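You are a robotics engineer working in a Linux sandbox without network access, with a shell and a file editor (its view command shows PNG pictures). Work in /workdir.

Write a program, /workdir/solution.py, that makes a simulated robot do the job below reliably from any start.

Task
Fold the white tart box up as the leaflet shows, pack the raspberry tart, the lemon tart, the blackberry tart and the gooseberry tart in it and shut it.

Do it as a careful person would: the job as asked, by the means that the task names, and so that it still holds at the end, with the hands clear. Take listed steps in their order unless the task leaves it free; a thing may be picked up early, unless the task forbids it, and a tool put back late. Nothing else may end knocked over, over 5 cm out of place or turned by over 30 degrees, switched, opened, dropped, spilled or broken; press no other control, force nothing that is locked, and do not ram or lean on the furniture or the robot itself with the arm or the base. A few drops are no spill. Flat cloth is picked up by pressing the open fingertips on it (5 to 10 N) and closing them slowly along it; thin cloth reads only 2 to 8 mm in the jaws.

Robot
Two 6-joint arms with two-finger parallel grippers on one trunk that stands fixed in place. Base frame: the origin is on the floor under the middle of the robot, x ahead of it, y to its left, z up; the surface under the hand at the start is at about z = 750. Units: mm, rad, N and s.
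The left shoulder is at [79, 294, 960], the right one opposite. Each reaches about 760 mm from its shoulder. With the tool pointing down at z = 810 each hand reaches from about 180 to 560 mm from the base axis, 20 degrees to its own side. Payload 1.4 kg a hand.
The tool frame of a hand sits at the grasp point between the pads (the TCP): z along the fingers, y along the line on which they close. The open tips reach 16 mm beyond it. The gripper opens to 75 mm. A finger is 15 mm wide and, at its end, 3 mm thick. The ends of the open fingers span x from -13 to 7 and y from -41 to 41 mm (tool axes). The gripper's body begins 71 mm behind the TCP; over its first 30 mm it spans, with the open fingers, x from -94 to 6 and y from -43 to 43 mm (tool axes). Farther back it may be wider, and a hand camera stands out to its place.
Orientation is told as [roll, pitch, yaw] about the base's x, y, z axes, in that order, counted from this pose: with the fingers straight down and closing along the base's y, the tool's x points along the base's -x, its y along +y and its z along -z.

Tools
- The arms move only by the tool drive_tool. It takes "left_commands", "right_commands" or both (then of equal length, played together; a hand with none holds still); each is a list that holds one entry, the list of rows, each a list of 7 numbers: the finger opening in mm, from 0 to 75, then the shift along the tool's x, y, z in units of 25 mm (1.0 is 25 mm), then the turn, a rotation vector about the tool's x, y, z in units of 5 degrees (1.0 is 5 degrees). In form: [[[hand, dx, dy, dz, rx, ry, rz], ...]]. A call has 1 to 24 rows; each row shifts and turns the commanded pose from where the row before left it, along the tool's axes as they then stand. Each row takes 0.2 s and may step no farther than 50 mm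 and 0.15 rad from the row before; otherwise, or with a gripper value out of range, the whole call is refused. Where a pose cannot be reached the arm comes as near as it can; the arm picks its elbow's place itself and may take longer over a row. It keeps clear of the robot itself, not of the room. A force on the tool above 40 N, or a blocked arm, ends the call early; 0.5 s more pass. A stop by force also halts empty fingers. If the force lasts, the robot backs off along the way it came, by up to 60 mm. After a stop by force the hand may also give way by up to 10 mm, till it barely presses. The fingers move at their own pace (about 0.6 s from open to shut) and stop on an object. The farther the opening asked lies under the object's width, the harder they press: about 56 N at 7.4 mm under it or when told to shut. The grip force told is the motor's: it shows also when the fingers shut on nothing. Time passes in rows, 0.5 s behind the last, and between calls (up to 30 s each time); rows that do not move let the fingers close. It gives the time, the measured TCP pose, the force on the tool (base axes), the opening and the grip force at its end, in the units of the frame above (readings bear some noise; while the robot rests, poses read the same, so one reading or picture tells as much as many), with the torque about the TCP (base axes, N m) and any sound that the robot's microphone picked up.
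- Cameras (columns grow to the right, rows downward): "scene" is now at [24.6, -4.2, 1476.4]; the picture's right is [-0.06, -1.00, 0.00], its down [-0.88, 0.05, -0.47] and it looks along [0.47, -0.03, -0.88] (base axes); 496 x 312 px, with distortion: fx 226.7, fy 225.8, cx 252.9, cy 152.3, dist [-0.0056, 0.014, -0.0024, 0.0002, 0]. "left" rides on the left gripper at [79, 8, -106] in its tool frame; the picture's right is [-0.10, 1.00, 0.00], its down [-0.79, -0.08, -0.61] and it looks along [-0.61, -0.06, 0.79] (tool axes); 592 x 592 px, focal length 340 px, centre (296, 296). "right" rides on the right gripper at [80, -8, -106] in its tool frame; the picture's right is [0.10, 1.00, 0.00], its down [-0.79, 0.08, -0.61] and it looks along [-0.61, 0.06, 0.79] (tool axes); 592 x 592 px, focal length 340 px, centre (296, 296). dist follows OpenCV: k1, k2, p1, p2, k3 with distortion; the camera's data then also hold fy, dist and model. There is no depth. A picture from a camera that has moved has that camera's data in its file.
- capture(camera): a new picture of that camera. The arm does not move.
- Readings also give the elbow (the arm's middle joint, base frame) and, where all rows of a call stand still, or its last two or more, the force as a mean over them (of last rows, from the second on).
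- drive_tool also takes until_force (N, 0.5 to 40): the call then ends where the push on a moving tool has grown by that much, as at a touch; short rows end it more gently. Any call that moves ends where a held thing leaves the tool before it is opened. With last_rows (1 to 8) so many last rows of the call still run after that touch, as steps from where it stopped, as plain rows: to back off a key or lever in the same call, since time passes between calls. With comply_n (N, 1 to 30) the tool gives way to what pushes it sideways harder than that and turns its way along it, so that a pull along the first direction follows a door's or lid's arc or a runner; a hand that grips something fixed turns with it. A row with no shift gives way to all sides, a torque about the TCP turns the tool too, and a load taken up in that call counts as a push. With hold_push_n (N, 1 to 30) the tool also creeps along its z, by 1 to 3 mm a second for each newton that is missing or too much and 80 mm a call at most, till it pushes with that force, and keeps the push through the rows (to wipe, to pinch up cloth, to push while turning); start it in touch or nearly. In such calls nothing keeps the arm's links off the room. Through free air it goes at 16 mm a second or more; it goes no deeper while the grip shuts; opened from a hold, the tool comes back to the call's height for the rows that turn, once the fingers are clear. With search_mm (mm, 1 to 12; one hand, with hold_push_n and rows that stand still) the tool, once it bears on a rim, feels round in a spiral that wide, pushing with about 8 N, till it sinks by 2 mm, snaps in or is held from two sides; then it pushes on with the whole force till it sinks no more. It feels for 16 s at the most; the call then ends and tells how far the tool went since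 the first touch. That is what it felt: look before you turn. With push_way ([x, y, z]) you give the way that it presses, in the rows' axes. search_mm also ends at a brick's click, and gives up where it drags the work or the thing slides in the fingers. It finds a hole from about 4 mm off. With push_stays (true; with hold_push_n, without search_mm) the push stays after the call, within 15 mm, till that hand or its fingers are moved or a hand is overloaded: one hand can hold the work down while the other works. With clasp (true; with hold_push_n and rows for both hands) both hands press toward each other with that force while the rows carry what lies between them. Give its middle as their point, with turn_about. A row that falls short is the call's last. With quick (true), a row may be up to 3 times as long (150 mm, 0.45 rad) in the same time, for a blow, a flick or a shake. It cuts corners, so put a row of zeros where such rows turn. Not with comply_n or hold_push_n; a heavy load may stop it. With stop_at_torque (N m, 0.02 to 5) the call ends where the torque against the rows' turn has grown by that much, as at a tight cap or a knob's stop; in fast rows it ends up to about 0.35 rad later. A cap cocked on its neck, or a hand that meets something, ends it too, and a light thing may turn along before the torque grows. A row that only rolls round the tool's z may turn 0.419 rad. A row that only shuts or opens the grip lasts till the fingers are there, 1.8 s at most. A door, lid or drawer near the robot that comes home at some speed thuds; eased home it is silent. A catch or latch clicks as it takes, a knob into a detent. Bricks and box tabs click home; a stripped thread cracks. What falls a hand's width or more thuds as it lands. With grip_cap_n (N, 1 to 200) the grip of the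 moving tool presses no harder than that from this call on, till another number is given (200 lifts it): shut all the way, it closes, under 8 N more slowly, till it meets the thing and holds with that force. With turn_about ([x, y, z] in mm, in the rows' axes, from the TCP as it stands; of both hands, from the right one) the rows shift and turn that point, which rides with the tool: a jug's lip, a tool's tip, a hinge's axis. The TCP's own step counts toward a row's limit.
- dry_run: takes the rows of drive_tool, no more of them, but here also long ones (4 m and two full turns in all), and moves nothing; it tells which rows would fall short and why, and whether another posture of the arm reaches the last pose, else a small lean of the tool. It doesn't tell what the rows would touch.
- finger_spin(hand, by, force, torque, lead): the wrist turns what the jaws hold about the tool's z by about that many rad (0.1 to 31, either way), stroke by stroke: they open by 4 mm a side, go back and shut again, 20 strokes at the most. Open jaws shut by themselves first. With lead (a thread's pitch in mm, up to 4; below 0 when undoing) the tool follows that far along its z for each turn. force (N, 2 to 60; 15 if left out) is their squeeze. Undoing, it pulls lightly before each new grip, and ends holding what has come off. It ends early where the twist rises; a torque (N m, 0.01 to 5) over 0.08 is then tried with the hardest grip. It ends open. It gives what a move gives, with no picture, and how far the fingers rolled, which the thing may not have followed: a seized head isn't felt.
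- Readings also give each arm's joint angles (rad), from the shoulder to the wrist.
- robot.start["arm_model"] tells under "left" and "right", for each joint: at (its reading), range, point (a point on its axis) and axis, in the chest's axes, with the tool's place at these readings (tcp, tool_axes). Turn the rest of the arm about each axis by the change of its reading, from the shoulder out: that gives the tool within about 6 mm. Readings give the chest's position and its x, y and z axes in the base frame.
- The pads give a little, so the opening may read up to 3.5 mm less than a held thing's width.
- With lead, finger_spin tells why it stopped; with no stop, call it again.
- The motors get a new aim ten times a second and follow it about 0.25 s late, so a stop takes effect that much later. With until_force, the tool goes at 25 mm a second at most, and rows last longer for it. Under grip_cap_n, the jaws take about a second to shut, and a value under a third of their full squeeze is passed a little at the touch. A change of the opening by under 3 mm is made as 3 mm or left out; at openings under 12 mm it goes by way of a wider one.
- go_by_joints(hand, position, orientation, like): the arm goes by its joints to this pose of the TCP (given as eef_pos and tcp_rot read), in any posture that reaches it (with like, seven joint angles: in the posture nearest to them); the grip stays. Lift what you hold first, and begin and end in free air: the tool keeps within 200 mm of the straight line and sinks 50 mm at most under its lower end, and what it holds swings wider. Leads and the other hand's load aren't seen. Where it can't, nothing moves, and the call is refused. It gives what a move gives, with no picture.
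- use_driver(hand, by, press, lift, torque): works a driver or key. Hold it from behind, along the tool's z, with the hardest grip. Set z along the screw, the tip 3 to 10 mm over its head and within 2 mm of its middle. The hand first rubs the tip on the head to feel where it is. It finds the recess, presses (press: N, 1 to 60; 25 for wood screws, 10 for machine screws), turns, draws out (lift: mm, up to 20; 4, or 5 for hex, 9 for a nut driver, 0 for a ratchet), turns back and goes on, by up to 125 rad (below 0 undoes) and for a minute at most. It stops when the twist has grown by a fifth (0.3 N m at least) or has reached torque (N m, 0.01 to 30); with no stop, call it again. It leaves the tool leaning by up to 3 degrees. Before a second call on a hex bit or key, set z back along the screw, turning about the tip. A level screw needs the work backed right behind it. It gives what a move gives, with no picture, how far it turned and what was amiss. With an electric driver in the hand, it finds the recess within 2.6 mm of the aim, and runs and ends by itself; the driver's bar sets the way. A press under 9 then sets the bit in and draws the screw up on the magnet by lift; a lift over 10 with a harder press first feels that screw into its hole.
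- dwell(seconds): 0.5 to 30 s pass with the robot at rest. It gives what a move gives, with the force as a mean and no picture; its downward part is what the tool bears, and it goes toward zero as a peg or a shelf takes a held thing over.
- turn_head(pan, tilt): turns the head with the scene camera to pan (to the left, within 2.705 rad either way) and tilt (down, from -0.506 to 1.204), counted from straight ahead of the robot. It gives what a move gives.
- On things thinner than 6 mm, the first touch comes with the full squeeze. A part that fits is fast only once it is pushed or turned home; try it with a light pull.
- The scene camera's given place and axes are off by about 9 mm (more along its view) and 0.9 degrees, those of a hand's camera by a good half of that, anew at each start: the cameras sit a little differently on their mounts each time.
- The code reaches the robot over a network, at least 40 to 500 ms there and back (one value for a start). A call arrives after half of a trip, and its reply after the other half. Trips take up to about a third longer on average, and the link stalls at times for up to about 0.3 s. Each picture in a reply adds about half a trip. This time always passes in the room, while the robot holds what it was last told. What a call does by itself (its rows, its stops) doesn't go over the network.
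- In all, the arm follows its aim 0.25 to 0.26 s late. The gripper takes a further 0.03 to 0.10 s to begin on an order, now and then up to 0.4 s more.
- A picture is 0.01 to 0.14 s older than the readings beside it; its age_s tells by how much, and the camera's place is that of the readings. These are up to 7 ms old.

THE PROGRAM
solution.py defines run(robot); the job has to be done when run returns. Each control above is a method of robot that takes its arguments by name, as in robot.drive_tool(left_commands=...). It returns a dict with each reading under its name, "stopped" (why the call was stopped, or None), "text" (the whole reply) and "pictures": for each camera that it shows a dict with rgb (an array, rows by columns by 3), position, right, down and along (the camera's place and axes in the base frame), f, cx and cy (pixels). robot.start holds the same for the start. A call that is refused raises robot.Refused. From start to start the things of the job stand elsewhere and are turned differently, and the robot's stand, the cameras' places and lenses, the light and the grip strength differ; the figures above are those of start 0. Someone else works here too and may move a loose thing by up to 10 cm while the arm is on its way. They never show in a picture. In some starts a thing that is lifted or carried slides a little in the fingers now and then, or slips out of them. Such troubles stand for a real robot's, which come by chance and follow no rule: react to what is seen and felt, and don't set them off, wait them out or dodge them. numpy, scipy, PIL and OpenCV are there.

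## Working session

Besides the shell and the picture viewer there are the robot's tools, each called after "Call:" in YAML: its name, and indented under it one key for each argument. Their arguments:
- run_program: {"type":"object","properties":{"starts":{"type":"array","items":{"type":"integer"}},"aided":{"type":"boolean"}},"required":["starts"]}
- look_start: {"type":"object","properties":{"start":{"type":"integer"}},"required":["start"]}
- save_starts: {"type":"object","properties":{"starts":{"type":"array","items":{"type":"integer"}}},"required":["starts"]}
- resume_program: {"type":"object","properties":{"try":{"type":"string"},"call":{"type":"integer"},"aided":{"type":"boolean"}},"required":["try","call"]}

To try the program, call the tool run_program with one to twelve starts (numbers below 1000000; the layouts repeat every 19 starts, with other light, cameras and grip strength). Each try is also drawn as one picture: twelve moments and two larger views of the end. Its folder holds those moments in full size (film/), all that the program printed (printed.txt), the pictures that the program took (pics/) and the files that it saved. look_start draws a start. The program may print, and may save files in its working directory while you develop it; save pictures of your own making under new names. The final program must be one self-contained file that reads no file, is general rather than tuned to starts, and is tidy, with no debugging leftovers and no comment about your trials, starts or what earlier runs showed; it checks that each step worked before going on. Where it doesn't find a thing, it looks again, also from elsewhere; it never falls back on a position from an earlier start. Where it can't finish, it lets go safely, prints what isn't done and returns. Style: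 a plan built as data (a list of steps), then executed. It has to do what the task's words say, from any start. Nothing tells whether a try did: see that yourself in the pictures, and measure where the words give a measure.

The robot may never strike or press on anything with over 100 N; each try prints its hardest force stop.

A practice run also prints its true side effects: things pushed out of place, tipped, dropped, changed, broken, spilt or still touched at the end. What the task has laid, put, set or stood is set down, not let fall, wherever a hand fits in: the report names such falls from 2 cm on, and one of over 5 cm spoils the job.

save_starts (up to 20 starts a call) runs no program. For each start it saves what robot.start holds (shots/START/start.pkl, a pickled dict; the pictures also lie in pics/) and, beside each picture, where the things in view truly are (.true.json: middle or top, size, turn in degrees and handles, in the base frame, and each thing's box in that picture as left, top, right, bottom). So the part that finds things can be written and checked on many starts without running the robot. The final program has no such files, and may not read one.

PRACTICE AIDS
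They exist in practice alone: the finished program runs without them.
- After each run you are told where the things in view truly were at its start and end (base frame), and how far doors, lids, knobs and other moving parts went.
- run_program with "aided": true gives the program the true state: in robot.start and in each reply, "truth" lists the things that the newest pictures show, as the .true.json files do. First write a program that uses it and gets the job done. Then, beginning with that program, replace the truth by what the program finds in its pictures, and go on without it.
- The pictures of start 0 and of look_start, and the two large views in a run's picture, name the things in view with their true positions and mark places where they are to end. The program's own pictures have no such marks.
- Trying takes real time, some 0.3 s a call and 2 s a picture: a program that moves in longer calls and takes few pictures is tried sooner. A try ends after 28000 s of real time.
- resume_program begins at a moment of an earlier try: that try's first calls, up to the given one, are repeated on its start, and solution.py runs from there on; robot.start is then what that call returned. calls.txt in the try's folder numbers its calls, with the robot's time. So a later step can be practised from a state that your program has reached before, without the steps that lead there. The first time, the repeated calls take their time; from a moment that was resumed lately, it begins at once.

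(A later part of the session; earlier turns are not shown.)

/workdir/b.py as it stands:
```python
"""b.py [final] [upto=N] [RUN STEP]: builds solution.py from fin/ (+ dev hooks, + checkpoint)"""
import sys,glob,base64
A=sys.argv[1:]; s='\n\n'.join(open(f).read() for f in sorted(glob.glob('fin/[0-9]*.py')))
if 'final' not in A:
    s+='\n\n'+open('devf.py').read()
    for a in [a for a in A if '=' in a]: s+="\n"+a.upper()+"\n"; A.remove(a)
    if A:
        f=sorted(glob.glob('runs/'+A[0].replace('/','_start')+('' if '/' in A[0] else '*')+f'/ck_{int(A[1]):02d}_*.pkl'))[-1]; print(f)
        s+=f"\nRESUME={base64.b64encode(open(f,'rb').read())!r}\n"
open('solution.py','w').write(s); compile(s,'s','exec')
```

```bash
cd /workdir && sed -n 296,356p fin/8_steps.py && cat fin/6_rig.py
```

```text
    poses = []
    for *place, slope, force, down in (
            (wall - 10, 0, 0, 22, 50, 0, 0), (wall + 8, 1, 1, 24, 50, 1, 0), (68, 3, 3, 28, 50, 2, 0),
            (90, 6, 5, 30, 50, 2, 0), (90, 32, 10, 30, 45, 2, 0), (88, 58, 12, 28, 40, 2, 0), (80, 80, 10, 26, 35, 0, 4),
            (65, 95, 7, 26, 35, 0, 5), (50, 106, 4, 26, 35, 0, 6), (38, 114, 2, 26, 35, 0, 6)):
        spot, inward = on_inner_wall(*place)
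        poses.append(Pose(spot - 2 * inward, hemming(slope), 0, force * inward - down * EZ))
    return [poses[0].but(shift=(0, 35, 60)), poses[0].but(shift=(0, 30, 12))] + poses


def closing():
    """The lower finger stands the front wall up; only then the upper one turns the inner wall down past the ears."""
    def pose(wall, height, slope, width, force):
        lower = Shape({"front wall": wall}).point("front wall", (0, PANELS["front wall"].hinge[1] + height, 0))
        return Pose(lower - hemming(slope)[:, 1] * width / 2, hemming(slope), width, -force * EY)

    poses = [pose(*row) for row in ((30, 34, 54, 75, 0), (50, 32, 54, 75, 0), (70, 31, 52, 75, 1), (90, 30, 50, 75, 2))]
    for top, inner, height in ((62, 2, 30), (78, 3, 29), (90, 8, 28), (90, 30, 25), (90, 55, 21), (90, 75, 18)):
        _, inside, above = on_inner_wall(90, top, inner, 30)[0] - (0, 93.1, 1.5 + height)
        poses.append(pose(90, height, np.degrees(np.arctan2(above, -inside)), np.hypot(inside, above), 1.5))
    return [poses[0].back(60)] + poses


def seat_tabs(rig, pinched):
    """Pinches the double wall and eases the grip so that the tabs sink; presses its top if they have not clicked."""
    rig.go("left", pinched, speed=2)
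    rig.go("left", pinched.but(width=0), rest=4)
    rig.pause(2)
    for squeeze, lower in ((25, 0), (15, 0), (10, 1.5), (7, 3), (4, 4.5)):
        rig.go("left", pinched.but(width=0, shift=-lower * EZ), rest=5, cap=squeeze)
    rig.go("left", pinched.but(width=16, shift=-lower * EZ), rest=2, cap=200)
    rig.go("left", pinched.but(width=60), rest=2)
    rig.go("left", pinched.but(width=60, shift=55 * EZ), speed=12)
    if rig.clicks < 2:
        top = pinched.but(tip=(0, 88, 51), width=4)
        rig.go("left", top.but(shift=12 * EZ), rest=3)
        rig.go("left", top, *(top.but(push=(0, sideways, -10)) for sideways in (0, 3, -3, 3, 0)), top, speed=4)
    rig.go("left", pinched.but(width=60, shift=80 * EZ), speed=12)


def hem(rig):
    """Turns the wall top and the inner wall over the ears and pinches them down until both tabs click."""
    soften, close = softening(min(rig.shape["front wall"], 50)), closing()
    pinched = Pose((0, 88, 19), hemming(-3), 12)
    work = Option("left", 0, soften + close + [pinched, pinched.but(shift=70 * EZ)])
    spots = [Pose((0, y, CARD), about(EX, lean) @ attitude(yaw))
             for y, yaw, lean in product((-45, -25), range(0, 360, 45), (0, 15, 30))]
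    pins = [Option("right", 40 * (1 + spot.rotation[2, 2]), [spot.but(shift=75 * EZ), spot])
            for spot in spots if rig.shape.gap(spot.balls()[6:], ["base"]) > 10]
    arrange(rig, [[work], pins], (380, -185, -10), 0.08)
    rig.park("left")
    pin(rig, beside(rig, pins, work), 12)
    if rig.shape["front wall"] > 75:
        rig.travel("left", pinched.but(width=50, shift=60 * EZ))
        rig.go("left", pinched.but(width=50), speed=8, cap=200)
    else:
        if rig.shape["wall top"] < 35:
            rig.travel("left", soften[0])
            rig.glance("left")
            rig.go("left", *soften[1:3], speed=8, cap=200)
            rig.go("left", *soften[3:], speed=4)
# ---------------------------------------------------------------- moving and looking

# One way to do something: the hand, what speaks against it, its poses in the box frame, and the details.
Option = namedtuple("Option", "hand cost poses detail", defaults=[None])
BULK = np.array([(79, 0, -112, 21), (-78, -28, -80, 17), (-78, 28, -80, 17), (-10, -28, -80, 17), (-10, 28, -80, 17),
                 (-44, 0, -112, 31), (-44, 0, -166, 42), (1, -3, 12, 5), (1, 3, 12, 5)], float)
PARKED = {hand: Pose((230, y, 180), attitude(0), 75) for hand, y in zip(HANDS, (400, -400))}
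AT_EASE = 20.0


def fill(start, path, speed, spin):
    """The path with so many more poses that no row is longer than speed (mm) or spin (degrees)."""
    poses = []
    for pose in path:
        push = np.linalg.norm(pose.push - start.push)
        length = max((np.linalg.norm(pose.tip - start.tip) + push) / speed, push / 4,
                     np.degrees(np.linalg.norm(rotvec(start.rotation.T @ pose.rotation))) / spin)
        count = max(1, int(np.ceil(length - 1e-3)))
        poses += [start.toward(pose, (i + 1) / count) for i in range(count)]
        start = pose
    return poses


def joint_path(postures):
    def count(a, b):
        return int(np.abs((b - a) * [1, 1, 1, 0.55, 0.55, 0.5]).max() / 0.06) + 2

    return np.concatenate([np.linspace(a, b, count(a, b))[1:] for a, b in zip(postures, postures[1:])])


class Rig:
    """Moves the hands in the box frame, and keeps track of the box."""

    def __init__(self, robot):
        self.robot, self.reply = robot, robot.start
        self.arms = {hand: Arm(robot.start, hand) for hand in HANDS}
        self.box, self.shape, self.room = Frame(400, -100, 0), Shape({}), None
        self.eye, self.last_views, self.tints, self.clicks = None, {}, {}, 0
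        self.sheet, self.tarts, self.packed = None, {}, {}

    def for_arm(self, hand, pose):
        """A pose of the box frame as the arm's model has to take it."""
        return pose.seen_from(WORLD, self.box).but(shift=-self.arms[hand].offset)

    def in_box(self, hand, pose):
        return pose.but(shift=self.arms[hand].offset).seen_from(self.box, WORLD)

    def goal(self, hand):
        return self.in_box(hand, self.arms[hand].goal)

    def width(self, hand):
        return self.reply[hand + "_width"]

    def joints(self, hand):
        """The joints' angles, less what the hand's push has bent them by."""
        arm = self.arms[hand]
        q = arm.joints(self.reply)
        return q - arm.chain.effort(q, arm.goal.push) * Chain.HIDDEN_GIVE

    def where(self, hand):
        """The pose that the hand has got to."""
        return self.in_box(hand, self.arms[hand].pose_at(self.joints(hand), self.width(hand)))

    def call(self, control, **arguments):
        try:
            self.reply = {**self.reply, **getattr(self.robot, control)(**arguments)}
        except self.robot.Refused as refusal:
            raise Trouble(f"{control} was refused: {refusal}") from refusal
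        self.clicks += sum(line.count("click") for line in self.reply["text"].split("\n") if line.startswith("heard"))

    def pause(self, seconds):
        self.call("dwell", seconds=seconds)

    def go(self, hand, *path, speed=35.0, spin=6.5, rest=0, cap=None):
        """Takes a hand through poses; it rests for so many rows at the end. cap limits the grip from now on."""
        arm = self.arms[hand]
        poses = fill(arm.goal, [self.for_arm(hand, pose) for pose in path], speed, spin)
        rows = arm.rows_for(poses + poses[-1:] * rest)
        while rows:
            extra, arm.cap = ({}, arm.cap) if cap in (None, arm.cap) else ({"grip_cap_n": cap}, cap)
            self.call("drive_tool", **{hand + "_commands": [[row for row, _ in rows[:24]]]}, **extra)
            stop, short = self.reply["stopped"], f"{hand} hand out of reach" in self.reply["text"]
            done = int(re.search(r"row (\d+)", stop)[1]) if stop and "row" in stop else min(len(rows), 24)
            (arm.q, arm.lead, arm.sent, arm.goal), rows = rows[done - 1][1], rows[done:]
            if stop or short:
                arm.take_over(self.reply, arm.goal.width)
                arm.in_step = False
                if short or arm.holding or "left the tool" not in stop:
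                    raise Trouble(stop or f"the {hand} arm is in the robot's own way")
                rows = arm.rows_for([state[-1] for _, state in rows] or poses[-1:])
            if arm.holding and self.width(hand) < 0.8:
                raise Trouble(f"the {hand} hand has lost its hold")

    def settle(self, hand, axes=(1, 1, 0), within=1.5):
        """Shifts the command until the tips rest at their goal despite the joints' friction."""
        arm = self.arms[hand]
        for _ in range(2):
            miss = (self.goal(hand).tip - self.where(hand).tip) * axes
            if np.linalg.norm(miss) > within:
                arm.trim = np.clip(arm.trim + 0.7 * self.box.rotation @ miss, -12, 12)
                self.go(hand, self.goal(hand))

    def clearance(self, hand, postures, width):
        """How clear the arm stays of everything on a way through these postures; its ends may come nearer."""
        other = self.arms[OTHER[hand]]
        balls = self.arms[hand].balls(postures, width)
        near = self.shape.gap(np.concatenate([self.box.local(balls[..., :3]), balls[..., 3:]], -1))
        near = np.minimum(near, self.room.gap(balls)) if self.room else near
        far = np.minimum(gap_between(balls, other.balls(other.q, other.goal.width)), body_gap(balls[:, :-7])) - 12
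        steps = np.arange(len(postures))
        return (np.minimum(near, far) + np.maximum(0, 20 - 6 * np.minimum(steps, steps[::-1]))).min()

    def travel(self, hand, pose):
        """Takes a hand through free air, by the shortest of several ways that keeps clear of everything."""
        arm = self.arms[hand]
        if not arm.in_step:
            self.call("go_by_joints", hand=hand, position=list(self.reply[hand + "_eef_pos"]),
                      orientation=list(self.reply[hand + "_tcp_rot"]), like=list(self.reply[hand + "_joint angles"]))
            arm.in_step = True
            arm.take_over(self.reply, arm.goal.width)
        last = arm.solve(self.for_arm(hand, pose))
        if last is None:
            raise Trouble(f"the {hand} hand cannot reach far enough")
        if np.abs(last - arm.q).max() > 0.5:
            arm.offset, arm.trim = np.zeros(3), np.zeros(3)

        def exits(end, q):
            raised = [arm.solve(end.back(back).but(shift=EZ * up), q)
                      for back, up in ((0, 40), (40, 0), (0, 90), (50, 50), (90, 0))]
            return [[q]] + [[q, high] for high in raised if high is not None and arm.chain.room(high) > 0.03]

        ways = []
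        for out, home in product(exits(arm.goal, arm.q), exits(self.for_arm(hand, pose), last)):
            middles = [(out[-1] + home[-1]) / 2 - np.array([0, 0.8, 0.3, -1.1, 0, 0]) * rise for rise in (0.2, 0.45)]
            ways += [joint_path(out + middle + home[::-1])
                     for middle in [[]] + [[q] for q in middles if arm.chain.room(q) > 0.04]]
        best, widest = None, -np.inf
        for way in sorted(ways, key=len):
            gap = self.clearance(hand, way, max(arm.goal.width, pose.width))
            best, widest = (way, gap) if gap > widest + 1 else (best, widest)
            if widest > 18:
                break
        self.note_gap(hand, widest)
        path = [self.in_box(hand, arm.pose_at(q, arm.goal.width if i < 2 else pose.width)) for i, q in enumerate(best)]
        self.go(hand, *path[:-1], pose, speed=42, spin=8)

    def note_gap(self, hand, gap):
        pass

    def park(self, *hands):
        for hand in hands:
            if np.linalg.norm(self.arms[hand].goal.tip - PARKED[hand].tip) > 15:
                self.travel(hand, PARKED[hand].seen_from(self.box, WORLD))

    def comfort(self, places, options, margin=15):
        """For each place of the box and each option, the least room (mm, or half degrees) left to the arm."""
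        count = max(len(option.poses) for option in options)
        paths = [(option.poses + option.poses[-1:] * count)[:count] for option in options]
        tips = np.array([[pose.tip for pose in path] for path in paths])
        rotations = np.array([[pose.rotation for pose in path] for path in paths])
        bulk = np.tile(BULK, tips.shape[:2] + (1, 1))
        bulk[..., -2:, 1] += np.multiply.outer([[pose.width for pose in path] for path in paths], [-0.5, 0.5])
        result = np.empty((len(places), len(options)))
        for hand, arm in self.arms.items():
            own = np.array([option.hand == hand for option in options])
            for i, place in enumerate(places if own.any() else []):
                rotation = place.rotation @ rotations[own]
                position = place.world(tips[own]) - rotation @ TIP
                balls = bulk[own]
                balls[..., :3] = position[..., None, :] + balls[..., :3] @ np.swapaxes(rotation, -1, -2)
                room = 2 * np.degrees(arm.chain.room(arm.chain.postures(position, rotation) - arm.errors[:6]))
                result[i, own] = np.min([room, body_gap(balls) - 30, self.room.gap(balls) - margin], (0, 2))
        return result

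    def worth(self, places, options):
        return np.minimum(self.comfort(places, options), AT_EASE) - [option.cost for option in options]

    def view(self, camera):
        """A new picture, with its camera where the calibration has it and the arms masked."""
        self.call("capture", camera=camera)
        view = View(self.reply["pictures"][camera])
        for hand, arm in self.arms.items():
            if hand == camera:
                view.pose = arm.camera_on(*arm.true_pose(self.joints(hand)), arm.errors)
                view.hide(arm.balls(self.joints(hand), self.width(hand))[:22] + [0, 0, 0, 1.5])
                view.hidden[450:] = True
                self.last_views[hand] = copy(view)
        view.pose = self.eye if camera == "scene" and self.eye else view.pose
        for hand in set(HANDS) - {camera}:
            view.hide(self.arms[hand].cover(self.joints(hand), self.width(hand)))
        view.grade(self.room.is_wood if self.room else before_robot, self.tints.get(camera))
        return view

    def sight(self, hand, reach=25, swing=6, unsure=None):
        """Finds the box, and the unsure creases' angles, in a hand's picture; corrects the hand by it."""
        view, arm = self.view(hand), self.arms[hand]
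        fit = locate(view, self.box, self.shape, reach, swing, unsure or {})
        tip = WORLD.world(arm.pose_at(self.joints(hand), 0).tip)
        arm.offset = fit.pose[0] + fit.pose[1] @ view.pose[1].T @ (tip - view.pose[0]) - tip
        self.box, self.shape = fit.box, fit.shape

    def glance(self, hand, reach=15, swing=4):
        """A sighting from nearby, where too little of the box may show."""
        with suppress(Trouble):
            self.sight(hand, reach, swing)

    def vantages(self, hand, unsure):
        """Poses from which this hand's camera can measure the unsure creases, each with the doubt that it leaves."""
        target = np.mean([self.shape.point(name, PANELS[name].hinge) for name in unsure] + [np.zeros(3)], 0)
        options, arm, rated = [], self.arms[hand], []
        for yaw, (lean, slant), far in product(range(0, 360, 30), ((-10, 40), (5, 22), (10, 35), (30, 20)), (310, 400)):
            rotation = attitude(yaw, lean)
            pose = Pose(target - rotation @ (far * np.array([-sin(slant), 0, cos(slant)]) + CAMERA), rotation, 75)
            if self.shape.gap(pose.balls()) > 25:
                options.append(Option(hand, 0, [pose]))
        for option, comfort in zip(options, self.comfort([self.box], options)[0]):
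            if comfort > 8:
                view, pose = copy(self.last_views[hand]), option.poses[0].seen_from(WORLD, self.box)
                view.pose = arm.camera_on(WORLD.world(pose.tip) - pose.rotation @ TIP, pose.rotation, arm.errors)
                view.back(self.room.is_wood)
                view.dark = view.hidden
                doubts, length = Fit(view, self.box, self.shape, [30, 30, 8], dict.fromkeys(unsure, 10.0)).foresee()
                cost = doubts[2:].sum() + doubts[:2].sum() / 4 + 1500 / (length + 1)
                rated.append(Option(hand, cost + np.linalg.norm(pose.tip - arm.goal.tip) / 400, option.poses, view))
        return [option._replace(cost=option.cost + ambiguity(option.detail, self.box, self.shape, unsure))
                for option in sorted(rated, key=lambda option: option.cost)[:12]]

    def inspect(self, unsure, reach=45, swing=12):
        """Measures the box's place and creases from a good viewpoint; tries another if that shows too little."""
        options = sorted((option for hand in HANDS for option in self.vantages(hand, unsure)),
                         key=lambda option: option.cost)
        for hand, _, (pose,), _ in options[:1] + options[3:4]:
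            self.park(OTHER[hand])
            self.travel(hand, pose)
            with suppress(Trouble):
                return self.sight(hand, reach, swing, unsure)
        self.survey(unsure)

    def survey(self, unsure=None, reach=140, swing=35):
        """Finds the box and maps the table with the head's camera, with both hands out of the way."""
        self.park(*HANDS)
        view = self.view("scene")
        fit = locate(view, self.box, self.shape, reach, swing, unsure or {})
        self.box, self.shape, self.room = fit.box, fit.shape, Room(view, fit.box, fit.shape)
        if self.sheet is not None:
            self.sheet = self.room.sort_things(self.sheet)
        return view


def before_robot(points):
    """A part of the room that is likely to be table."""
    return (np.abs(points[..., 0] - 440) < 120) & (np.abs(points[..., 1] + 180) < 280)
```

```bash
cd /workdir && python3 b.py upto=7 split=4 tries=1 095/0 6 && sed -n 215,323p fin/3_vision.py
```

```text
runs/095_start0/ck_06_197.pkl
        return np.sqrt(np.diag(np.linalg.inv(information))[:-6]), 4 * weight.sum()

    def likely(self, shape, name, angles):
        """The three of these angles of a crease at which the card covers more card and less wood than nearby."""
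        view = self.view
        votes = np.clip((view.tone - 0.45) * 5, -1, 1) * ~(view.hidden | view.dark)
        votes = np.where(view.backed, votes, np.minimum(votes, 0))
        totals = np.array([votes[view.bright_part(self.box, shape.but({name: angle}), self.pose)].sum()
                           for angle in angles])
        peaks = np.flatnonzero((totals >= np.r_[totals[1:], -np.inf]) & (totals > np.r_[-np.inf, totals[:-1]]))
        return angles[peaks[np.argsort(-totals[peaks])[:3]]]


def spread_of(reach, step):
    return np.arange(-round(reach / step), round(reach / step) + 1) * step


def align(view, box, shape, reach, swing, skip=()):
    """Fits the card in one picture when it may have slid by reach (mm) and turned by swing (degrees)."""
    slack, outline = [reach, reach, swing], Outline(view, view.pose, box, shape, skip)
    if len(outline.points) < 10:
        return Fit(view, box, shape, slack, skip=skip)
    scale = np.percentile(outline.scale, 75)
    step = max(min(reach / 8, 14), 2 / scale)
    some = slice(None, None, len(outline.points) // 100 + 1)
    outward = np.c_[outline.across, np.zeros(len(outline.across))] @ view.pose[1].T @ box.rotation
    outward *= (0.8 * step * scale / outline.scale)[:, None]
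    pairs = np.array([outline.points - outward, outline.points + outward])[:, some]
    pivot = np.average(outline.points, 0, outline.scale ** 2) * [1, 1, 0]
    smooth = cv2.GaussianBlur(np.clip(view.tone, 0.2, 0.7), (0, 0), 0.4 * step * scale)
    smooth[view.hidden] = smooth[[0, -1]] = smooth[:, [0, -1]] = np.nan
    shifts = np.array([(x, y, 0) for x, y in product(spread_of(reach, step), repeat=2)])
    places, scores = [], []
    for yaw in box.values[2] + spread_of(swing, step / 2.8):
        origins = box.world(pivot) + shifts - about(EZ, yaw) @ pivot
        inner, outer = view.at(smooth, view.project((pairs @ about(EZ, yaw).T)[:, None] + origins[:, None]))
        scores.append(np.nan_to_num(inner - outer) @ outline.weight[some])
        places.append(np.c_[origins[:, :2], np.full(len(origins), yaw)])
    places, scores = np.concatenate(places), np.concatenate(scores)
    fits = [Fit(view, box, shape, slack, skip=skip).refine(8, 5, 3, 2, 2)]
    while len(fits) < 5 and not (len(fits) > 1 and reach < 50 and fits[-1].share > 0.85):
        best = places[scores.argmax()]
        scores[np.linalg.norm((places - best) * [1, 1, 2.8], axis=1) < 2.5 * step] = -np.inf
        fits.append(Fit(view, box, shape, slack, skip=skip))
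        fits[-1].box = Frame(*best)
        fits[-1].refine(2 * step, 1.2 * step, 0.7 * step, 2, 2)
    return max(fits, key=Fit.support)


def locate(view, box, shape, reach, swing, unsure):
    """Fits the card in a picture; unsure gives the range of angles for creases that may be anywhere."""
    if 4 < shape["back wall"] < 75:
        unsure = {"back wall": (shape["back wall"] - 15, shape["back wall"] + 12)} | unsure
    loose = {name: 2.5 for name, panel in PANELS.items() if panel.parent and (shape[name] or shape[panel.parent])}
    loose |= {"lid": 5.0} if "back wall" in unsure else {}
    loose |= dict.fromkeys(unsure, 8.0)
    skip = {kin for name in unsure for kin in family(name)}
    rough = max((align(view, box, shape, reach, swing, left_out) for left_out in [(), skip][:1 + bool(skip)]),
                key=Fit.support)

    def attempt(guess, start):
        fit = Fit(view, box, guess, [reach, reach, swing], loose)
        fit.box, fit.pose = start.box, start.pose
        return fit.refine(7, 5, 3, 2, 2)

    def merit(fit):
        return fit.support() - 3 * sum(min(abs(fit.shape[name] - shape[name]), 30) for name in unsure)

    best = attempt(shape, rough)
    for name, (low, high) in unsure.items():
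        angles = rough.likely(best.shape, name, np.arange(low, high + 1, 4.0))
        guesses = [best.shape.but({name: angle}) for angle in angles if abs(angle - best.shape[name]) > 3]
        best = max([best] + [attempt(guess, rough) for guess in guesses], key=merit)
        if best.share < 0.85 and len(family(name)) > 1:
            guesses = [best.shape.but({name: angle}) for angle in np.arange(low, high + 1, 6.0)]
            best = max([best] + [attempt(guess, align(view, box, guess, reach, swing)) for guess in guesses], key=merit)
    if best.share < 0.7 or best.length < 160:
        raise Trouble("the box is not where it should be")
    return best


def ambiguity(view, box, shape, unsure):
    """How easily the creases' angles may be taken for quite other ones in this view."""
    own, total = view.silhouette(box, shape), 0.0
    pixel = (np.linalg.norm(box.origin - view.pose[0]) / view.focal) ** 2
    for name, (low, high) in unsure.items():
        others = [view.silhouette(box, shape.but({name: angle})) for angle in np.arange(low, high + 1, 12)
                  if abs(angle - shape[name]) > 15]
        areas = [((other != own) & view.backed & ~view.hidden).sum() * pixel for other in others]
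        total += 1500 / (min(areas, default=np.inf) + 200)
    return total


def find_finger_tips(pictures):
    """The pixels of the two open finger tips, from pictures with changing backgrounds."""
    value = np.median([cv2.GaussianBlur(rgb.max(2).astype(np.float32), (0, 0), 0.6) for rgb in pictures], 0)
    tips = []
    for left in (140, 330):
        window = cv2.resize(value[210:330, left:left + 120], None, fx=4, fy=4, interpolation=cv2.INTER_LINEAR)
        level = (np.percentile(window, 4) + np.percentile(window, 70)) / 2
        _, labels = cv2.connectedComponents((window < level).astype(np.uint8))
        lowest = labels[-1][labels[-1] > 0]
        if not len(lowest):
            return None
        rows, columns = np.nonzero(labels == np.bincount(lowest).argmax())
        if rows.min() < 8:
            return None
        tips.append([left + (columns[rows <= rows.min() + 10].mean() - 1.5) / 4, 210 + (rows.min() - 2) / 4])
    return np.array(tips)
```

Call:
resume_program:
  try: "095_start0"
  call: 197
  aided: true

```text
start 0: the program ran to its end; ended at 626 s after 59 calls; force stops 0; side effects: none; picture: runs/097_start0/film.png
truly, at the start (base frame, mm): white tart box middle [444.0, -156.0, 751.0], turned 166.0 degrees; raspberry tart middle [341.0, 183.0, 763.0], turned -32.0 degrees; white tart box inside top [444.0, -158.0, 753.0], turned 166.0 degrees; lemon tart middle [415.0, 138.0, 763.0], turned -32.0 degrees; blackberry tart middle [386.0, 256.0, 763.0], turned -32.0 degrees; gooseberry tart middle [460.0, 211.0, 763.0], turned -32.0 degrees; white tart box right side middle [336.0, -129.0, 751.0], turned to 0.0 degrees (shut 90.0, open 0.0); small baking sheet middle [401.0, 197.0, 755.0], turned -32.0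 degrees; white tart box right front ear middle [365.0, -16.0, 751.0], turned to -0.0 degrees (shut 90.0, open 0.0); white tart box right back ear middle [309.0, -242.0, 751.0], turned to 0.0 degrees (shut 90.0, open 0.0); white tart box front wall middle [472.0, -44.0, 751.0], turned to -0.0 degrees (shut 90.0, open 0.0); white tart box wall top middle [479.0, -17.0, 751.0], turned to -0.0 degrees (shut 90.0, open 0.0); white tart box inner wall middle [486.0, 10.0, 751.0], turned to 0.0 degrees (shut 90.0, open 0.0); white tart box back wall middle [416.0, -269.0, 751.0], turned to -0.0 degrees (shut 90.0, open 0.0); white tart box left side middle [552.0, -183.0, 751.0], turned to 0.0 degrees (shut 90.0, open 0.0); white tart box left front ear middle [580.0, -69.0, 751.0], turned to -0.0 degrees (shut 90.0, open 0.0)
truly, at the end (base frame, mm): white tart box middle [404.0, -152.0, 752.0], turned 179.0 degrees; white tart box inside top [404.0, -154.0, 753.0], turned 179.0 degrees; lemon tart middle [415.0, 138.0, 763.0], turned -32.0 degrees; white tart box inner wall middle [406.0, -47.0, 807.0], turned to 76.4 degrees (shut 90.0, open 0.0); white tart box wall top middle [406.0, -28.0, 792.0], turned to 24.2 degrees (shut 90.0, open 0.0); white tart box front wall middle [406.0, -44.0, 770.0], turned to 49.1 degrees (shut 90.0, open 0.0); white tart box left back ear middle [461.0, -242.0, 776.0], turned to 88.5 degrees (shut 90.0, open 0.0); white tart box right back ear middle [342.0, -240.0, 777.0], turned to 87.8 degrees (shut 90.0, open 0.0); white tart box right front ear middle [347.0, -61.0, 777.0], turned to 85.4 degrees (shut 90.0, open 0.0); white tart box left front ear middle [463.0, -63.0, 776.0], turned to 86.8 degrees (shut 90.0, open 0.0);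 white tart box back wall middle [402.0, -268.0, 752.0], turned to 0.0 degrees (shut 90.0, open 0.0); white tart box left side middle [490.0, -154.0, 776.0], turned to 89.6 degrees (shut 90.0, open 0.0); white tart box right side middle [316.0, -151.0, 776.0], turned to 88.0 degrees (shut 90.0, open 0.0); white tart box lid middle [400.0, -379.0, 752.0], turned to -0.0 degrees (shut 90.0, open 0.0); white tart box left lid wing middle [501.0, -385.0, 752.0], turned to 0.5 degrees (shut 90.0, open 0.0); white tart box right lid wing middle [298.0, -381.0, 752.0], turned to 0.0 degrees (shut 90.0, open 0.0)
truly, parts that move: white tart box right side turns from 90 (shut) to 0 (open) degrees: 0 at the start, 0 to 92 on the way, 88 at the end; white tart box right front ear turns from 90 (shut) to 0 (open) degrees: -0 at the start, -0 to 98.9 on the way, 85.4 at the end; white tart box right back ear turns from 90 (shut) to 0 (open) degrees: 0 at the start, 0 to 88 on the way, 87.8 at the end; white tart box front wall turns from 90 (shut) to 0 (open) degrees: -0 at the start, -0 to 90.6 on the way, 49.1 at the end; white tart box wall top turns from 90 (shut) to 0 (open) degrees: -0 at the start, -5.2 to 101.8 on the way, 24.2 at the end; white tart box inner wall turns from 90 (shut) to 0 (open) degrees: 0 at the start, 0 to 125.9 on the way, 76.4 at the end; white tart box back wall turns from 90 (shut) to 0 (open) degrees: -0 at the start, -0 to 0.1 on the way, 0 at the end; white tart box left side turns from 90 (shut) to 0 (open) degrees: 0 at the start, 0 to 92 on the way, 89.6 at the end
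lock the inner wall: the tabs have not both clicked
```

```bash
cd /workdir && cat fin/4_room.py && cat devf.py
```

```text
def plan_grid(centre, reach, step, height):
    """A square of level points; the first index goes along x."""
    span = spread_of(reach, step)
    x, y = np.meshgrid(centre[0] + span, centre[1] + span, indexing="ij")
    return np.dstack([x, y, np.full(x.shape, float(height))])


def opened(mask, size):
    return cv2.morphologyEx(mask.astype(np.uint8), cv2.MORPH_OPEN, np.ones((size, size), np.uint8)) > 0


def best_run(votes, inside):
    """The ends of that stretch round an index whose votes sum highest."""
    total = np.r_[0, np.cumsum(votes)]
    return total[:inside].argmin(), inside + total[inside:].argmax()


class Room:
    """A map of the table top and of what stands on it besides the box."""

    STEP = 5.0
    GROUND = plan_grid((400, -100), 750, STEP, TABLE)

    def __init__(self, view, box, shape):
        pixels, seen = view.project(self.GROUND), view.shows(self.GROUND, border=8)
        card = view.at(cv2.dilate(view.silhouette(box, shape).astype(np.uint8), np.ones((7, 7), np.uint8)), pixels) > 0
        green, blue = np.moveaxis(view.at(view.tint, pixels) - view.wood, -1, 0)
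        contrast = view.white - view.wood
        plain = (np.abs(green - blue * contrast[0] / contrast[1]) < 0.1) & (blue > -0.45) & ~view.at(view.dark, pixels)
        wood = opened(seen & plain & (cv2.medianBlur(blue, 5) < 0.42 * contrast[1]), 4)
        votes = np.select([~seen | card, wood, plain], [0.05, 1.0, -0.25], -1.0)
        row, column = self.cells(box.origin)
        right, left = best_run(votes[row - 20:row + 60].sum(0), column)
        front = best_run(votes[:, right:left].sum(1), row)[0]
        table = np.zeros(wood.shape, bool)
        table[front:, right:left] = True
        self.depth = (distance_transform_edt(table) - distance_transform_edt(~table)) * self.STEP
        self.things = opened(seen & ~wood & ~card & (self.depth > 15), 6)
        self.bare, self.obstacles = table & ~self.things & (self.GROUND[..., 0] < 800), []

    def sort_things(self, sheet):
        """Takes what lies about the baking sheet's middle as low and all else as tall; gives that middle anew."""
        for _ in range(4):
            low = self.things & (np.linalg.norm(self.GROUND[..., :2] - sheet[:2], axis=-1) < 150)
            sheet = self.GROUND[low].mean(0) if low.any() else sheet
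        self.obstacles = [(distance_transform_edt(~part) * self.STEP, TABLE + height)
                          for part, height in ((low, 25), (self.things & ~low, 280)) if part.any()]
        return sheet

    def cells(self, points):
        cells = (points[..., :2] - self.GROUND[0, 0, :2]) / self.STEP + 0.5
        return tuple(np.moveaxis(np.clip(cells, 0, len(self.GROUND) - 1).astype(int), -1, 0))

    def is_wood(self, points):
        return self.bare[self.cells(points)]

    def gap(self, balls):
        """How far balls are from the things on the table."""
        gaps, cells = np.full(balls.shape[:-1], 200.0), self.cells(balls)
        for chart, top in self.obstacles:
            gaps = np.minimum(gaps, np.hypot(chart[cells], np.maximum(balls[..., 2] - top, 0)) - balls[..., 3])
        return gaps.min(-1)


TART_RADIUS, TART_HEIGHT = 26.5, 19.0
# How much less green and blue than red each filling has, against the white card.
FILLINGS = {"raspberry": (-1.0, -1.4), "lemon": (-0.17, -0.8), "blackberry": (-0.5, -0.3), "gooseberry": (0.06, -0.95)}


def colour_miss(tint, name):
    """How far a tint is from a filling's, which may be paled by a gleam."""
    own = np.array(FILLINGS[name])
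    return np.linalg.norm(tint - own * np.clip(tint @ own / (own @ own), 0.45, 1.5), axis=-1)


def find_discs(view, centre, reach, height, allowed):
    """Round coloured spots of a tart's size at this height, the clearest first, as (score, middle, tint)."""
    step = 2.0 if reach < 150 else 3.0
    points = plan_grid(centre, reach + 40, step, height)
    columns, rows = np.moveaxis(view.project(points).astype(np.float32), -1, 0)
    tint, seen = cv2.remap(view.tint, columns, rows, cv2.INTER_LINEAR) - view.white, view.shows(points) * 1.0
    radius = np.linalg.norm(plan_grid((0, 0), 40, step, 0), axis=-1)

    def mean(image, inner, outer):
        ring = (inner <= radius) & (radius <= outer)
        return cv2.filter2D(image, -1, ring / ring.sum(), borderType=cv2.BORDER_REPLICATE)

    def seen_mean(image, inner, outer):
        return mean(image * seen, inner, outer) / np.maximum(mean(seen, inner, outer), 0.3)

    filling = np.dstack([seen_mean(tint[..., k], 0, 16) for k in (0, 1)])
    colour = np.minimum(np.linalg.norm(tint, axis=-1), 0.7)
    score = (seen_mean(colour, 0, 24) - seen_mean(colour, 30, 38)) * (mean(seen, 0, 24) > 0.85)
    score *= allowed(points) & (np.linalg.norm(points[..., :2] - centre[:2], axis=-1) < reach)
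    discs = []
    while len(discs) < 6 and score.max() > 0.1:
        best = np.unravel_index(score.argmax(), score.shape)
        discs.append((score[best], points[best], filling[best]))
        score[np.linalg.norm(points - points[best], axis=-1) < 45] = 0
    return discs


def name_tarts(discs, names):
    """Shares the names out among the spots by colour; gives each tart's middle."""
    def worth(disc, name):
        return min(disc[0], 0.3) - 0.7 * colour_miss(disc[2], name) if disc else 0.0

    best = max(permutations(discs + [None] * min(len(names), 2), len(names)), default=[],
               key=lambda chosen: sum(map(worth, chosen, names)))
    return {name: disc[1] for name, disc in zip(names, best) if disc}
# ===== DEV HOOKS (not part of the final program)
import pickle, io, base64, builtins, time, traceback
builtins.DEVG = globals(); RESUME = None; SPLIT = 0; TRIES = 9; UPTO = 99; DEV = {'n': 0, 'A': {}, 'B': None, 'T': {}, 'step': 0}
np.set_printoptions(linewidth=200, suppress=True, precision=1)
SHORT = {'right side': 'NS', 'left side': 'FS', 'right front ear': 'NFe', 'left front ear': 'FFe', 'right back ear': 'NBe', 'left back ear': 'FBe',
         'front wall': 'FW', 'wall top': 'WT', 'inner wall': 'IW', 'back wall': 'BW', 'lid': 'LID', 'right lid wing': 'NW', 'left lid wing': 'FWg', 'lid flap': 'FL'}
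MINE = {'NS': 'near side', 'FS': 'far side', 'NFe': 'near front ear', 'FFe': 'far front ear', 'NBe': 'near back ear', 'FBe': 'far back ear', 'FW': 'front wall', 'WT': 'wall top', 'IW': 'inner wall', 'BW': 'back wall', 'LID': 'lid', 'NW': 'near wing', 'FWg': 'far wing', 'FL': 'flap'}
INV = {v: k for k, v in MINE.items()}
def say(*a):
    with open('log.txt', 'a') as f: print(*a, file=f)
def I(v): return str(np.round(v).astype(int).tolist()).replace(' ', '')
def learn(r):
    for t in r.get('truth', []):
        n = t['name']
        if n == 'white tart box': DEV['B'] = t
        elif 'now' in t and n[15:] in SHORT: DEV['A'][SHORT[n[15:]]] = t['now']
        elif n.endswith(' tart') or 'sheet' in n: DEV['T'][n.split()[0]] = t
def tframe():
    b = DEV['B']; return b and Frame(b['centre'][0], b['centre'][1], b['yaw'] % 360 - 180)
def tstate():
    b = DEV['B']
    return (f"B{I(tframe().values)}" + (f"z{b['centre'][2]:.0f}" if b['centre'][2] > 753 else '') + ' ' + ' '.join(f"{k}{v:.0f}" for k, v in sorted(DEV['A'].items()) if abs(v) >= 1.5)) if b else ''
def dump(o):
    with open('rec.pkl', 'ab') as f: pickle.dump(o, f)
_call = Rig.call
def call(self, control, **kw):
    _call(self, control, **kw); DEV['n'] += 1; r = self.reply; learn(r)
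    dump(dict(n=DEV['n'], control=control, r={k: v for k, v in r.items() if k != 'pictures'}))
    extra = [l for l in r['text'].split('\n') if 'heard' in l or 'out of reach' in l]
    if r['stopped'] or extra: say(f"!#{DEV['n']}", (r['stopped'] or '')[:110], *extra)
    if control == 'dwell': say(f" #{DEV['n']} dwell", tstate())
Rig.call = call
_go = Rig.go
def go(self, hand, *a, **kw):
    if SPLIT and len(a) > 1 and kw.get('speed', 99) <= SPLIT:
        for p in a[:-1]: go(self, hand, p, **{**kw, 'rest': 0})
        a = a[-1:]
    try: _go(self, hand, *a, **kw)
    finally:
        r = self.reply; g, w = self.goal(hand), self.where(hand)
        say(f" #{DEV['n']} {hand[0]} g{I(g.tip)} e{I(w.tip - g.tip)} w{w.width:.1f} G{r[hand + '_gripper_force']:.0f} F{I(np.array(r[hand + '_contact_force']) @ self.box.rotation)}", tstate())
Rig.go = go
Rig.note_gap = lambda self, hand, gap: gap < 10 and say('! travel gap', hand, round(gap))
_view = Rig.view
def view(self, camera):
    v = _view(self, camera); DEV['view'] = v
    dump(dict(n=DEV['n'], control='view', camera=camera, png=cv2.imencode('.png', v.rgb)[1], focal=v.focal, centre=v.centre, pose=v.pose, hidden=np.packbits(v.hidden), backed=np.packbits(v.backed),
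              usual=self.tints.get(camera), box=self.box.values, angles=self.shape.angles, B=DEV['B'], A=dict(DEV['A']), T=dict(DEV['T']), step=DEV['step']))
    return v
Rig.view = view
_locate = locate
def locate(view, box, shape, reach, swing, unsure):
    dump(dict(n=DEV['n'], control='locate', args=(reach, swing, unsure)))
    try: f = _locate(view, box, shape, reach, swing, unsure)
    except Trouble: say(f"? #{DEV['n']} locate failed r{reach}", tstate()); raise
    t = tframe()
    say(f"= #{DEV['n']} {'scene' if view.size[0] < 500 else 'hand'} r{reach} share{f.share:.2f} len{f.length:.0f} moved{I(f.box.values - box.values)}", f"err{I(f.box.values - t.values)} cam{I(f.pose[0] - view.pose[0])}" if t else I(f.box.values),
        *[f"{INV[k]}={f.shape[k]:.0f}/{DEV['A'].get(INV[k], -99):.0f}" for k in INV if k in unsure or (t and abs(f.shape[k] - DEV['A'].get(INV[k], f.shape[k])) > 6)])
    return f
locate.__globals__['locate'] = locate
def traced(name, text):
    f = globals()[name]
    def g(*a, **k):
        t = time.process_time(); o = f(*a, **k); t = time.process_time() - t
        say(f"* {name}", text(o, *a, **k), f"{t:.0f}s" if t > 3 else ''); return o
    globals()[name] = g
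def otext(rig, o):
    d = o.detail; d = d[0] if isinstance(d, tuple) else d; d = getattr(d, 'grip', d)
    return f"{o.hand} comfort{rig.comfort([rig.box], [o])[0, 0]:.0f} cost{o.cost:.0f} " + (f"{d.name} al{d.along:.0f} lean{d.lean:.0f} f{d.flip}" if isinstance(d, Grip) else f"z{I(o.poses[-1].rotation[:, 2] * 100)} x{I(o.poses[-1].rotation[:, 0] * 100)} at{I(o.poses[-1].tip)}")
traced('choose', lambda o, rig, *a: otext(rig, o))
traced('take_side_to', lambda o, rig, *a: otext(rig, o))
traced('best_route', lambda o, rig, *a: otext(rig, o))
traced('beside', lambda o, rig, options, busy, part=slice(None): otext(rig, o) + f" gap{gap_between(arm_balls(rig, o)[part], arm_balls(rig, busy).reshape(-1, 4)).min():.0f}")
traced('best_place', lambda o, rig, demands, hint, *a: f"{I(rig.box.values)}->{I(o.values)} hint{hint} worth{I([rig.worth([o], d).max() for d in demands])} space{free_space(rig, [o], ON_TABLE)[0]:.0f}")
traced('fit_errors', lambda o, arms, guess: f"moved{I(o.values - guess.values)} " + (f"err{(o.values - tframe().values).round(1)} " if DEV['B'] else '') + ' '.join(f"{a.hand} n{len(a.sightings)} rms{np.sqrt(np.mean(a.misfits(a.errors, o)[15:] ** 2)):.1f} tips{a.tips is not None}" for a in arms))
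traced('find_tarts', lambda o, rig, v: ' '.join(f"{k[0]}{I(p[:2] - DEV['T'][k]['centre'][:2]) if k in DEV['T'] else I(p[:2])}" for k, p in rig.tarts.items()) + f" sheet{rig.sheet is not None and I(rig.sheet[:2])}")
traced('spot_tart', lambda o, rig, hand, name, near, reach: f"{name} moved{I((o - near)[:2])} " + (f"err{I(rig.box.world(o)[:2] - DEV['T'][name]['centre'][:2])} inbox{I(tframe().local(DEV['T'][name]['centre']))}" if name in DEV['T'] else ''))
_CLS = {k: v for k, v in globals().items() if isinstance(v, type) and v.__module__ == Rig.__module__}
class _P(pickle.Pickler):
    def persistent_id(s, o): return 'robot' if o is DEV.get('robot') else None
    def reducer_override(s, o):
        if isinstance(o, type) and _CLS.get(o.__name__) is o: return eval, (f"__import__('builtins').DEVG['_CLS']['{o.__name__}']",)
        return NotImplemented
def checkpoint(rig, i):
    import zlib
    r = copy(rig); r.reply = {k: v for k, v in rig.reply.items() if k != 'pictures'}; r.last_views = {}
    for h, v in rig.last_views.items():
        v = copy(v); v.rgb = v.tint = v.tone = None; v.dark = v.backed = v.hidden; r.last_views[h] = v
    f = io.BytesIO(); _P(f).dump((r, {k: v for k, v in DEV.items() if k not in ('robot', 'view')}))
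    open(f"ck_{i:02d}_{DEV['n']}.pkl", 'wb').write(zlib.compress(f.getvalue()))
_carry_out = carry_out
def carry_out(rig, step):
    i = DEV['step'] = PLAN0.index(step); checkpoint(rig, i); say(f"== {i} {step.name} #{DEV['n']} t{rig.reply['t']:.0f}", tstate())
    return _carry_out(rig, step)
_recover = recover
def recover(rig, step):
    DEV['f'] = DEV.get('f', 0) + 1
    if DEV['f'] >= TRIES: raise KeyError('enough')
    return _recover(rig, step)
_print = print
def print(*a, **k):
    if 'file' not in k: say('!!', *a)
    _print(*a, **k)
_run, _Rig, PLAN0 = run, Rig, list(PLAN)
def run(robot):
    import zlib
    DEV['robot'] = robot; learn(robot.start); g = globals(); first = 0
    if RESUME:
        class U(pickle.Unpickler):
            def persistent_load(s, pid): return robot
        rig, d = U(io.BytesIO(zlib.decompress(base64.b64decode(RESUME)))).load(); DEV.update(d); rig.__dict__.setdefault('clicks', 0); first = d['step']
    else: rig = Rig(robot)
    PLAN[:] = PLAN0[first:UPTO]; g['Rig'] = lambda r: rig
    try: _run(robot)
    except KeyError as e: say('!! CRASH', '' if 'enough' in str(e) else traceback.format_exc()[-900:])
    except Exception: say('!! CRASH', traceback.format_exc()[-900:])
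    finally: g['Rig'] = _Rig
    if UPTO < len(PLAN0): DEV['step'] = UPTO; checkpoint(rig, UPTO)
    say(f"== end #{DEV['n']} t{rig.reply['t']:.0f}", tstate())
```

```bash
cd /workdir && ./L 097 'xxxx' 70
```

```text
--- 097_start0
== 6 lock the inner wall #197 t517 B[403,-161,18] FBe89 FFe81 FS85 FW42 NBe88 NFe84 NS88
* best_place [398,-166,17]->[395,-160,-2] hint(380, -185, -10) worth[20,20] space13 
* choose right comfort52 cost0 far side al0 lean0 f1 
 #198 r g[88,0,83] e[1,0,1] w55.9 G0 F[-8,-2,0] B[403,-161,18] FBe89 FFe81 FS85 FW42 NBe88 NFe84 NS88
= #199 hand r25 share0.95 len404 moved[-3,-2,-1] err[-7,-8,-1] cam[0,0,2]
 #200 r g[88,0,28] e[-1,1,0] w55.9 G0 F[-1,0,2] B[403,-161,18] FBe89 FFe81 FS85 FW42 NBe88 NFe84 NS88
 #201 r g[87,0,28] e[1,2,-1] w2.1 G56 F[-4,-1,0] B[403,-160,18] FBe89 FFe87 FS90 FW41 NBe88 NFe84 NS88
 #202 r g[84,-19,28] e[1,3,0] w2.1 G56 F[-7,-1,1] B[402,-149,0] FBe89 FFe86 FS90 FW41 NBe88 NFe84 NS88
 #203 r g[87,0,28] e[2,2,0] w2.1 G56 F[-7,-3,1] B[405,-150,-1] FBe89 FFe85 FS89 FW41 NBe88 NFe84 NS88
 #204 r g[89,0,83] e[1,3,-3] w40.0 G0 F[1,0,-3] B[404,-150,-1] FBe89 FFe85 FS89 FW41 NBe88 NFe84 NS88
= #205 hand r40 share0.99 len552 moved[1,2,0] err[-8,-8,-1] cam[0,0,0]
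* beside right comfort84 cost1 z[0,26,-97] x[-100,0,0] at[0,-45,3] gap41 
 #206 r g[0,-45,78] e[-2,1,-4] w0.0 G39 F[6,1,-1] B[404,-150,-1] FBe89 FFe85 FS89 FW41 NBe88 NFe84 NS88
 #207 r g[0,-45,18] e[-2,0,1] w0.0 G38 F[-1,-1,2] B[404,-150,-1] FBe89 FFe85 FS89 FW41 NBe88 NFe84 NS88
 #208 r g[0,-45,3] e[0,2,0] w0.0 G39 F[0,-1,22] B[404,-150,-1] FBe89 FFe85 FS89 FW41 NBe88 NFe84 NS88
 #209 l g[0,194,100] e[-2,2,-6] w0.0 G43 F[1,0,2] B[404,-150,-1] FBe89 FFe85 FS89 FW41 NBe88 NFe84 NS88
= #210 hand r15 share0.79 len416 moved[5,-3,0] err[-3,-11,-1] cam[-1,0,3]
 #211 l g[0,159,40] e[0,1,0] w0.0 G43 F[-2,2,3] B[404,-150,-1] FBe89 FFe85 FS89 FW41 NBe88 NFe84 NS88
 #212 l g[0,145,61] e[1,-1,1] w0.0 G43 F[1,0,-4] B[404,-150,-1] FBe89 FFe86 FS88 FW52 NBe88 NFe85 NS87
 #213 l g[0,123,79] e[2,-1,1] w0.0 G43 F[1,1,-5] B[404,-150,-1] FBe89 FFe88 FS88 FW72 NBe88 NFe87 NS86 WT2
 #214 l g[0,89,87] e[2,1,2] w0.0 G43 F[-3,5,1] B[404,-150,-1] FBe89 FFe90 FS88 FW90 IW6 NBe88 NFe90 NS86 WT8
 #215 l g[0,71,81] e[2,1,0] w0.0 G43 F[-4,6,4] B[404,-150,-1] FBe89 FFe90 FS88 FW91 IW12 NBe88 NFe91 NS86 WT34
 #216 l g[0,63,68] e[2,1,2] w0.0 G43 F[-4,6,4] B[404,-150,-1] FBe89 FFe90 FS88 FW91 IW12 NBe88 NFe93 NS86 WT59
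 #217 l g[0,69,60] e[3,-3,5] w0.0 G43 F[-2,2,6] B[404,-150,-1] FBe89 FFe89 FS88 FW87 IW12 NBe88 NFe90 NS87 WT72
 #218 l g[0,81,57] e[5,-4,4] w0.0 G43 F[1,-2,2] B[404,-150,-1] FBe89 FFe88 FS88 FW75 IW11 NBe88 NFe88 NS88 WT90
 #219 l g[0,94,54] e[5,-8,7] w0.0 G43 F[1,-3,5] B[404,-150,-1] FBe89 FFe88 FS89 FW66 IW11 NBe88 NFe88 NS89 WT94
 #220 l g[0,102,49] e[5,-10,9] w0.0 G43 F[1,-5,7] B[404,-150,-1] FBe89 FFe88 FS90 FW59 IW11 NBe88 NFe88 NS90 WT99
 #221 dwell B[403,-150,-1] FBe89 FFe88 FS90 FW56 IW9 NBe88 NFe88 NS90 WT102
 #222 l g[0,147,89] e[1,-1,0] w0.0 G43 F[3,-3,-2] B[403,-150,-1] FBe89 FFe87 FS90 FW49 IW2 NBe88 NFe85 NS88 WT59
 #223 l g[-22,145,80] e[-2,0,-1] w74.9 G0 F[0,0,3] B[403,-150,-1] FBe89 FFe87 FS90 FW49 IW2 NBe88 NFe85 NS88 WT59
= #224 hand r15 share0.80 len468 moved[-1,-6,0] err[-4,-17,0] cam[0,1,4] WT=66/59
 #225 l g[0,100,48] e[0,2,1] w74.9 G0 F[-2,2,3] B[403,-150,-1] FBe89 FFe87 FS90 FW49 IW2 NBe88 NFe85 NS88 WT59
 #226 l g[0,91,55] e[2,4,-3] w74.9 G0 F[1,1,-4] B[403,-150,-1] FBe89 FFe87 FS89 FW50 IW2 NBe88 NFe85 NS88 WT59
 #227 l g[0,81,60] e[2,5,-5] w74.9 G0 F[0,4,-5] B[403,-150,-1] FBe89 FFe88 FS89 FW73 IW2 NBe88 NFe88 NS87 WT59
 #228 l g[0,69,60] e[1,9,-7] w74.9 G0 F[-5,12,5] B[403,-150,-1] FBe89 FFe90 FS89 FW90 IW2 NBe88 NFe92 NS87 WT59
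 #229 l g[0,76,50] e[1,14,-10] w52.8 G22 F[-7,16,7] B[404,-153,-1] FBe88 FFe89 FS91 FW58 IW15 NBe88 NFe89 NS91 WT96
 #230 l g[0,74,44] e[1,14,-8] w48.9 G18 F[-5,13,1] B[404,-153,-1] FBe88 FFe90 FS91 FW61 IW58 NBe88 NFe90 NS91 WT61
 #231 l g[0,74,39] e[0,12,-6] w44.5 G21 F[-3,10,1] B[404,-153,-1] FBe88 FFe97 FS91 FW68 IW97 NBe88 NFe97 NS91 WT24
 #232 l g[0,76,32] e[-1,10,-2] w41.9 G33 F[-3,16,4] B[404,-153,-1] FBe88 FFe99 FS92 FW74 IW123 NBe88 NFe99 NS92 WT-3
 #233 l g[0,80,25] e[0,4,3] w41.6 G55 F[-5,14,5] B[404,-153,-1] FBe88 FFe99 FS92 FW79 IW125 NBe88 NFe99 NS92 WT-5
 #234 l g[0,84,21] e[0,1,6] w41.6 G54 F[-1,8,10] B[404,-153,-1] FBe88 FFe99 FS92 FW80 IW125 NBe88 NFe99 NS92 WT-5
 #235 dwell B[404,-153,-1] FBe88 FFe99 FS92 FW80 IW125 NBe88 NFe99 NS92 WT-5
 #236 l g[0,88,19] e[2,-2,5] w41.6 G54 F[-5,5,6] B[404,-153,-1] FBe88 FFe99 FS92 FW86 IW125 NBe88 NFe89 NS90
 #237 l g[0,88,19] e[2,-2,5] w41.6 G54 F[-4,5,7] B[404,-153,-1] FBe88 FFe99 FS92 FW86 IW125 NBe88 NFe89 NS90
 #238 dwell B[404,-153,-1] FBe88 FFe98 FS92 FW86 IW125 NBe88 NFe89 NS90
 #239 l g[0,88,19] e[3,-1,5] w41.6 G24 F[-2,0,6] B[404,-153,-1] FBe88 FFe98 FS92 FW86 IW123 NBe88 NFe89 NS90 WT2
 #240 l g[0,88,19] e[3,-1,5] w41.9 G17 F[-6,5,7] B[404,-153,-1] FBe88 FFe98 FS92 FW86 IW121 NBe88 NFe89 NS89 WT4
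 #241 l g[0,88,18] e[3,-1,5] w41.9 G11 F[-1,-2,7] B[404,-153,-1] FBe88 FFe98 FS92 FW86 IW118 NBe88 NFe89 NS89 WT8
 #242 l g[0,88,16] e[3,-2,5] w41.6 G10 F[-5,4,8] B[404,-153,-1] FBe88 FFe98 FS92 FW87 IW117 NBe88 NFe89 NS89 WT10
 #243 l g[0,88,14] e[3,-2,2] w41.1 G3 F[-1,1,5] B[404,-153,-1] FBe88 FFe98 FS92 FW88 IW107 NBe88 NFe90 NS89 WT24
 #244 l g[0,88,14] e[1,6,0] w16.6 G6 F[4,-3,0] B[404,-152,-1] FBe88 FFe90 FS91 FW90 IW126 NBe88 NFe90 NS90 WT44
 #245 l g[0,88,19] e[0,4,-1] w60.1 G0 F[0,0,-4] B[404,-152,-1] FBe88 FFe88 FS90 FW68 IW76 NBe88 NFe88 NS88 WT25
 #246 l g[0,88,74] e[3,2,-2] w60.1 G0 F[0,0,-3] B[404,-152,-1] FBe88 FFe87 FS90 FW51 IW76 NBe88 NFe86 NS88 WT24
 #247 l g[0,88,63] e[1,3,0] w3.6 G0 F[-2,3,3] B[404,-152,-1] FBe88 FFe87 FS89 FW50 IW86 NBe88 NFe85 NS88 WT29
 #248 l g[0,88,51] e[3,1,5] w3.6 G1 F[-4,4,9] B[404,-152,-1] FBe88 FFe88 FS90 FW52 IW92 NBe88 NFe88 NS90 WT31
 #249 l g[0,88,51] e[2,0,4] w3.9 G1 F[0,-2,23] B[404,-152,-1] FBe88 FFe88 FS90 FW53 IW93 NBe88 NFe88 NS90 WT30
 #250 l g[0,88,51] e[2,2,4] w3.4 G0 F[-4,-2,22] B[404,-152,-1] FBe88 FFe88 FS90 FW53 IW93 NBe88 NFe88 NS90 WT30
 #251 l g[0,88,51] e[2,-1,5] w3.9 G2 F[-2,1,23] B[404,-152,-1] FBe88 FFe89 FS90 FW53 IW93 NBe88 NFe89 NS90 WT30
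 #252 l g[0,88,51] e[3,1,5] w3.4 G0 F[-4,-2,21] B[404,-152,-1] FBe88 FFe91 FS90 FW54 IW93 NBe88 NFe91 NS90 WT30
 #253 l g[0,88,51] e[4,-1,5] w3.6 G0 F[-5,2,23] B[404,-152,-1] FBe88 FFe91 FS90 FW54 IW93 NBe88 NFe91 NS90 WT30
 #254 l g[0,88,51] e[3,1,4] w3.6 G1 F[-4,1,9] B[404,-152,-1] FBe88 FFe91 FS90 FW54 IW93 NBe88 NFe91 NS90 WT29
 #255 l g[0,88,99] e[2,-1,-3] w60.1 G0 F[1,-1,-2] B[404,-152,-1] FBe88 FFe87 FS90 FW49 IW76 NBe88 NFe85 NS88 WT24
 #256 r g[-4,-36,83] e[1,0,-4] w0.0 G38 F[1,0,-2] B[404,-152,-1] FBe88 FFe87 FS90 FW49 IW76 NBe88 NFe85 NS88 WT24
!! lock the inner wall: the tabs have not both clicked
!! CRASH 
== end #256 t626 B[404,-152,-1] FBe88 FFe87 FS90 FW49 IW76 NBe88 NFe85 NS88 WT24
```

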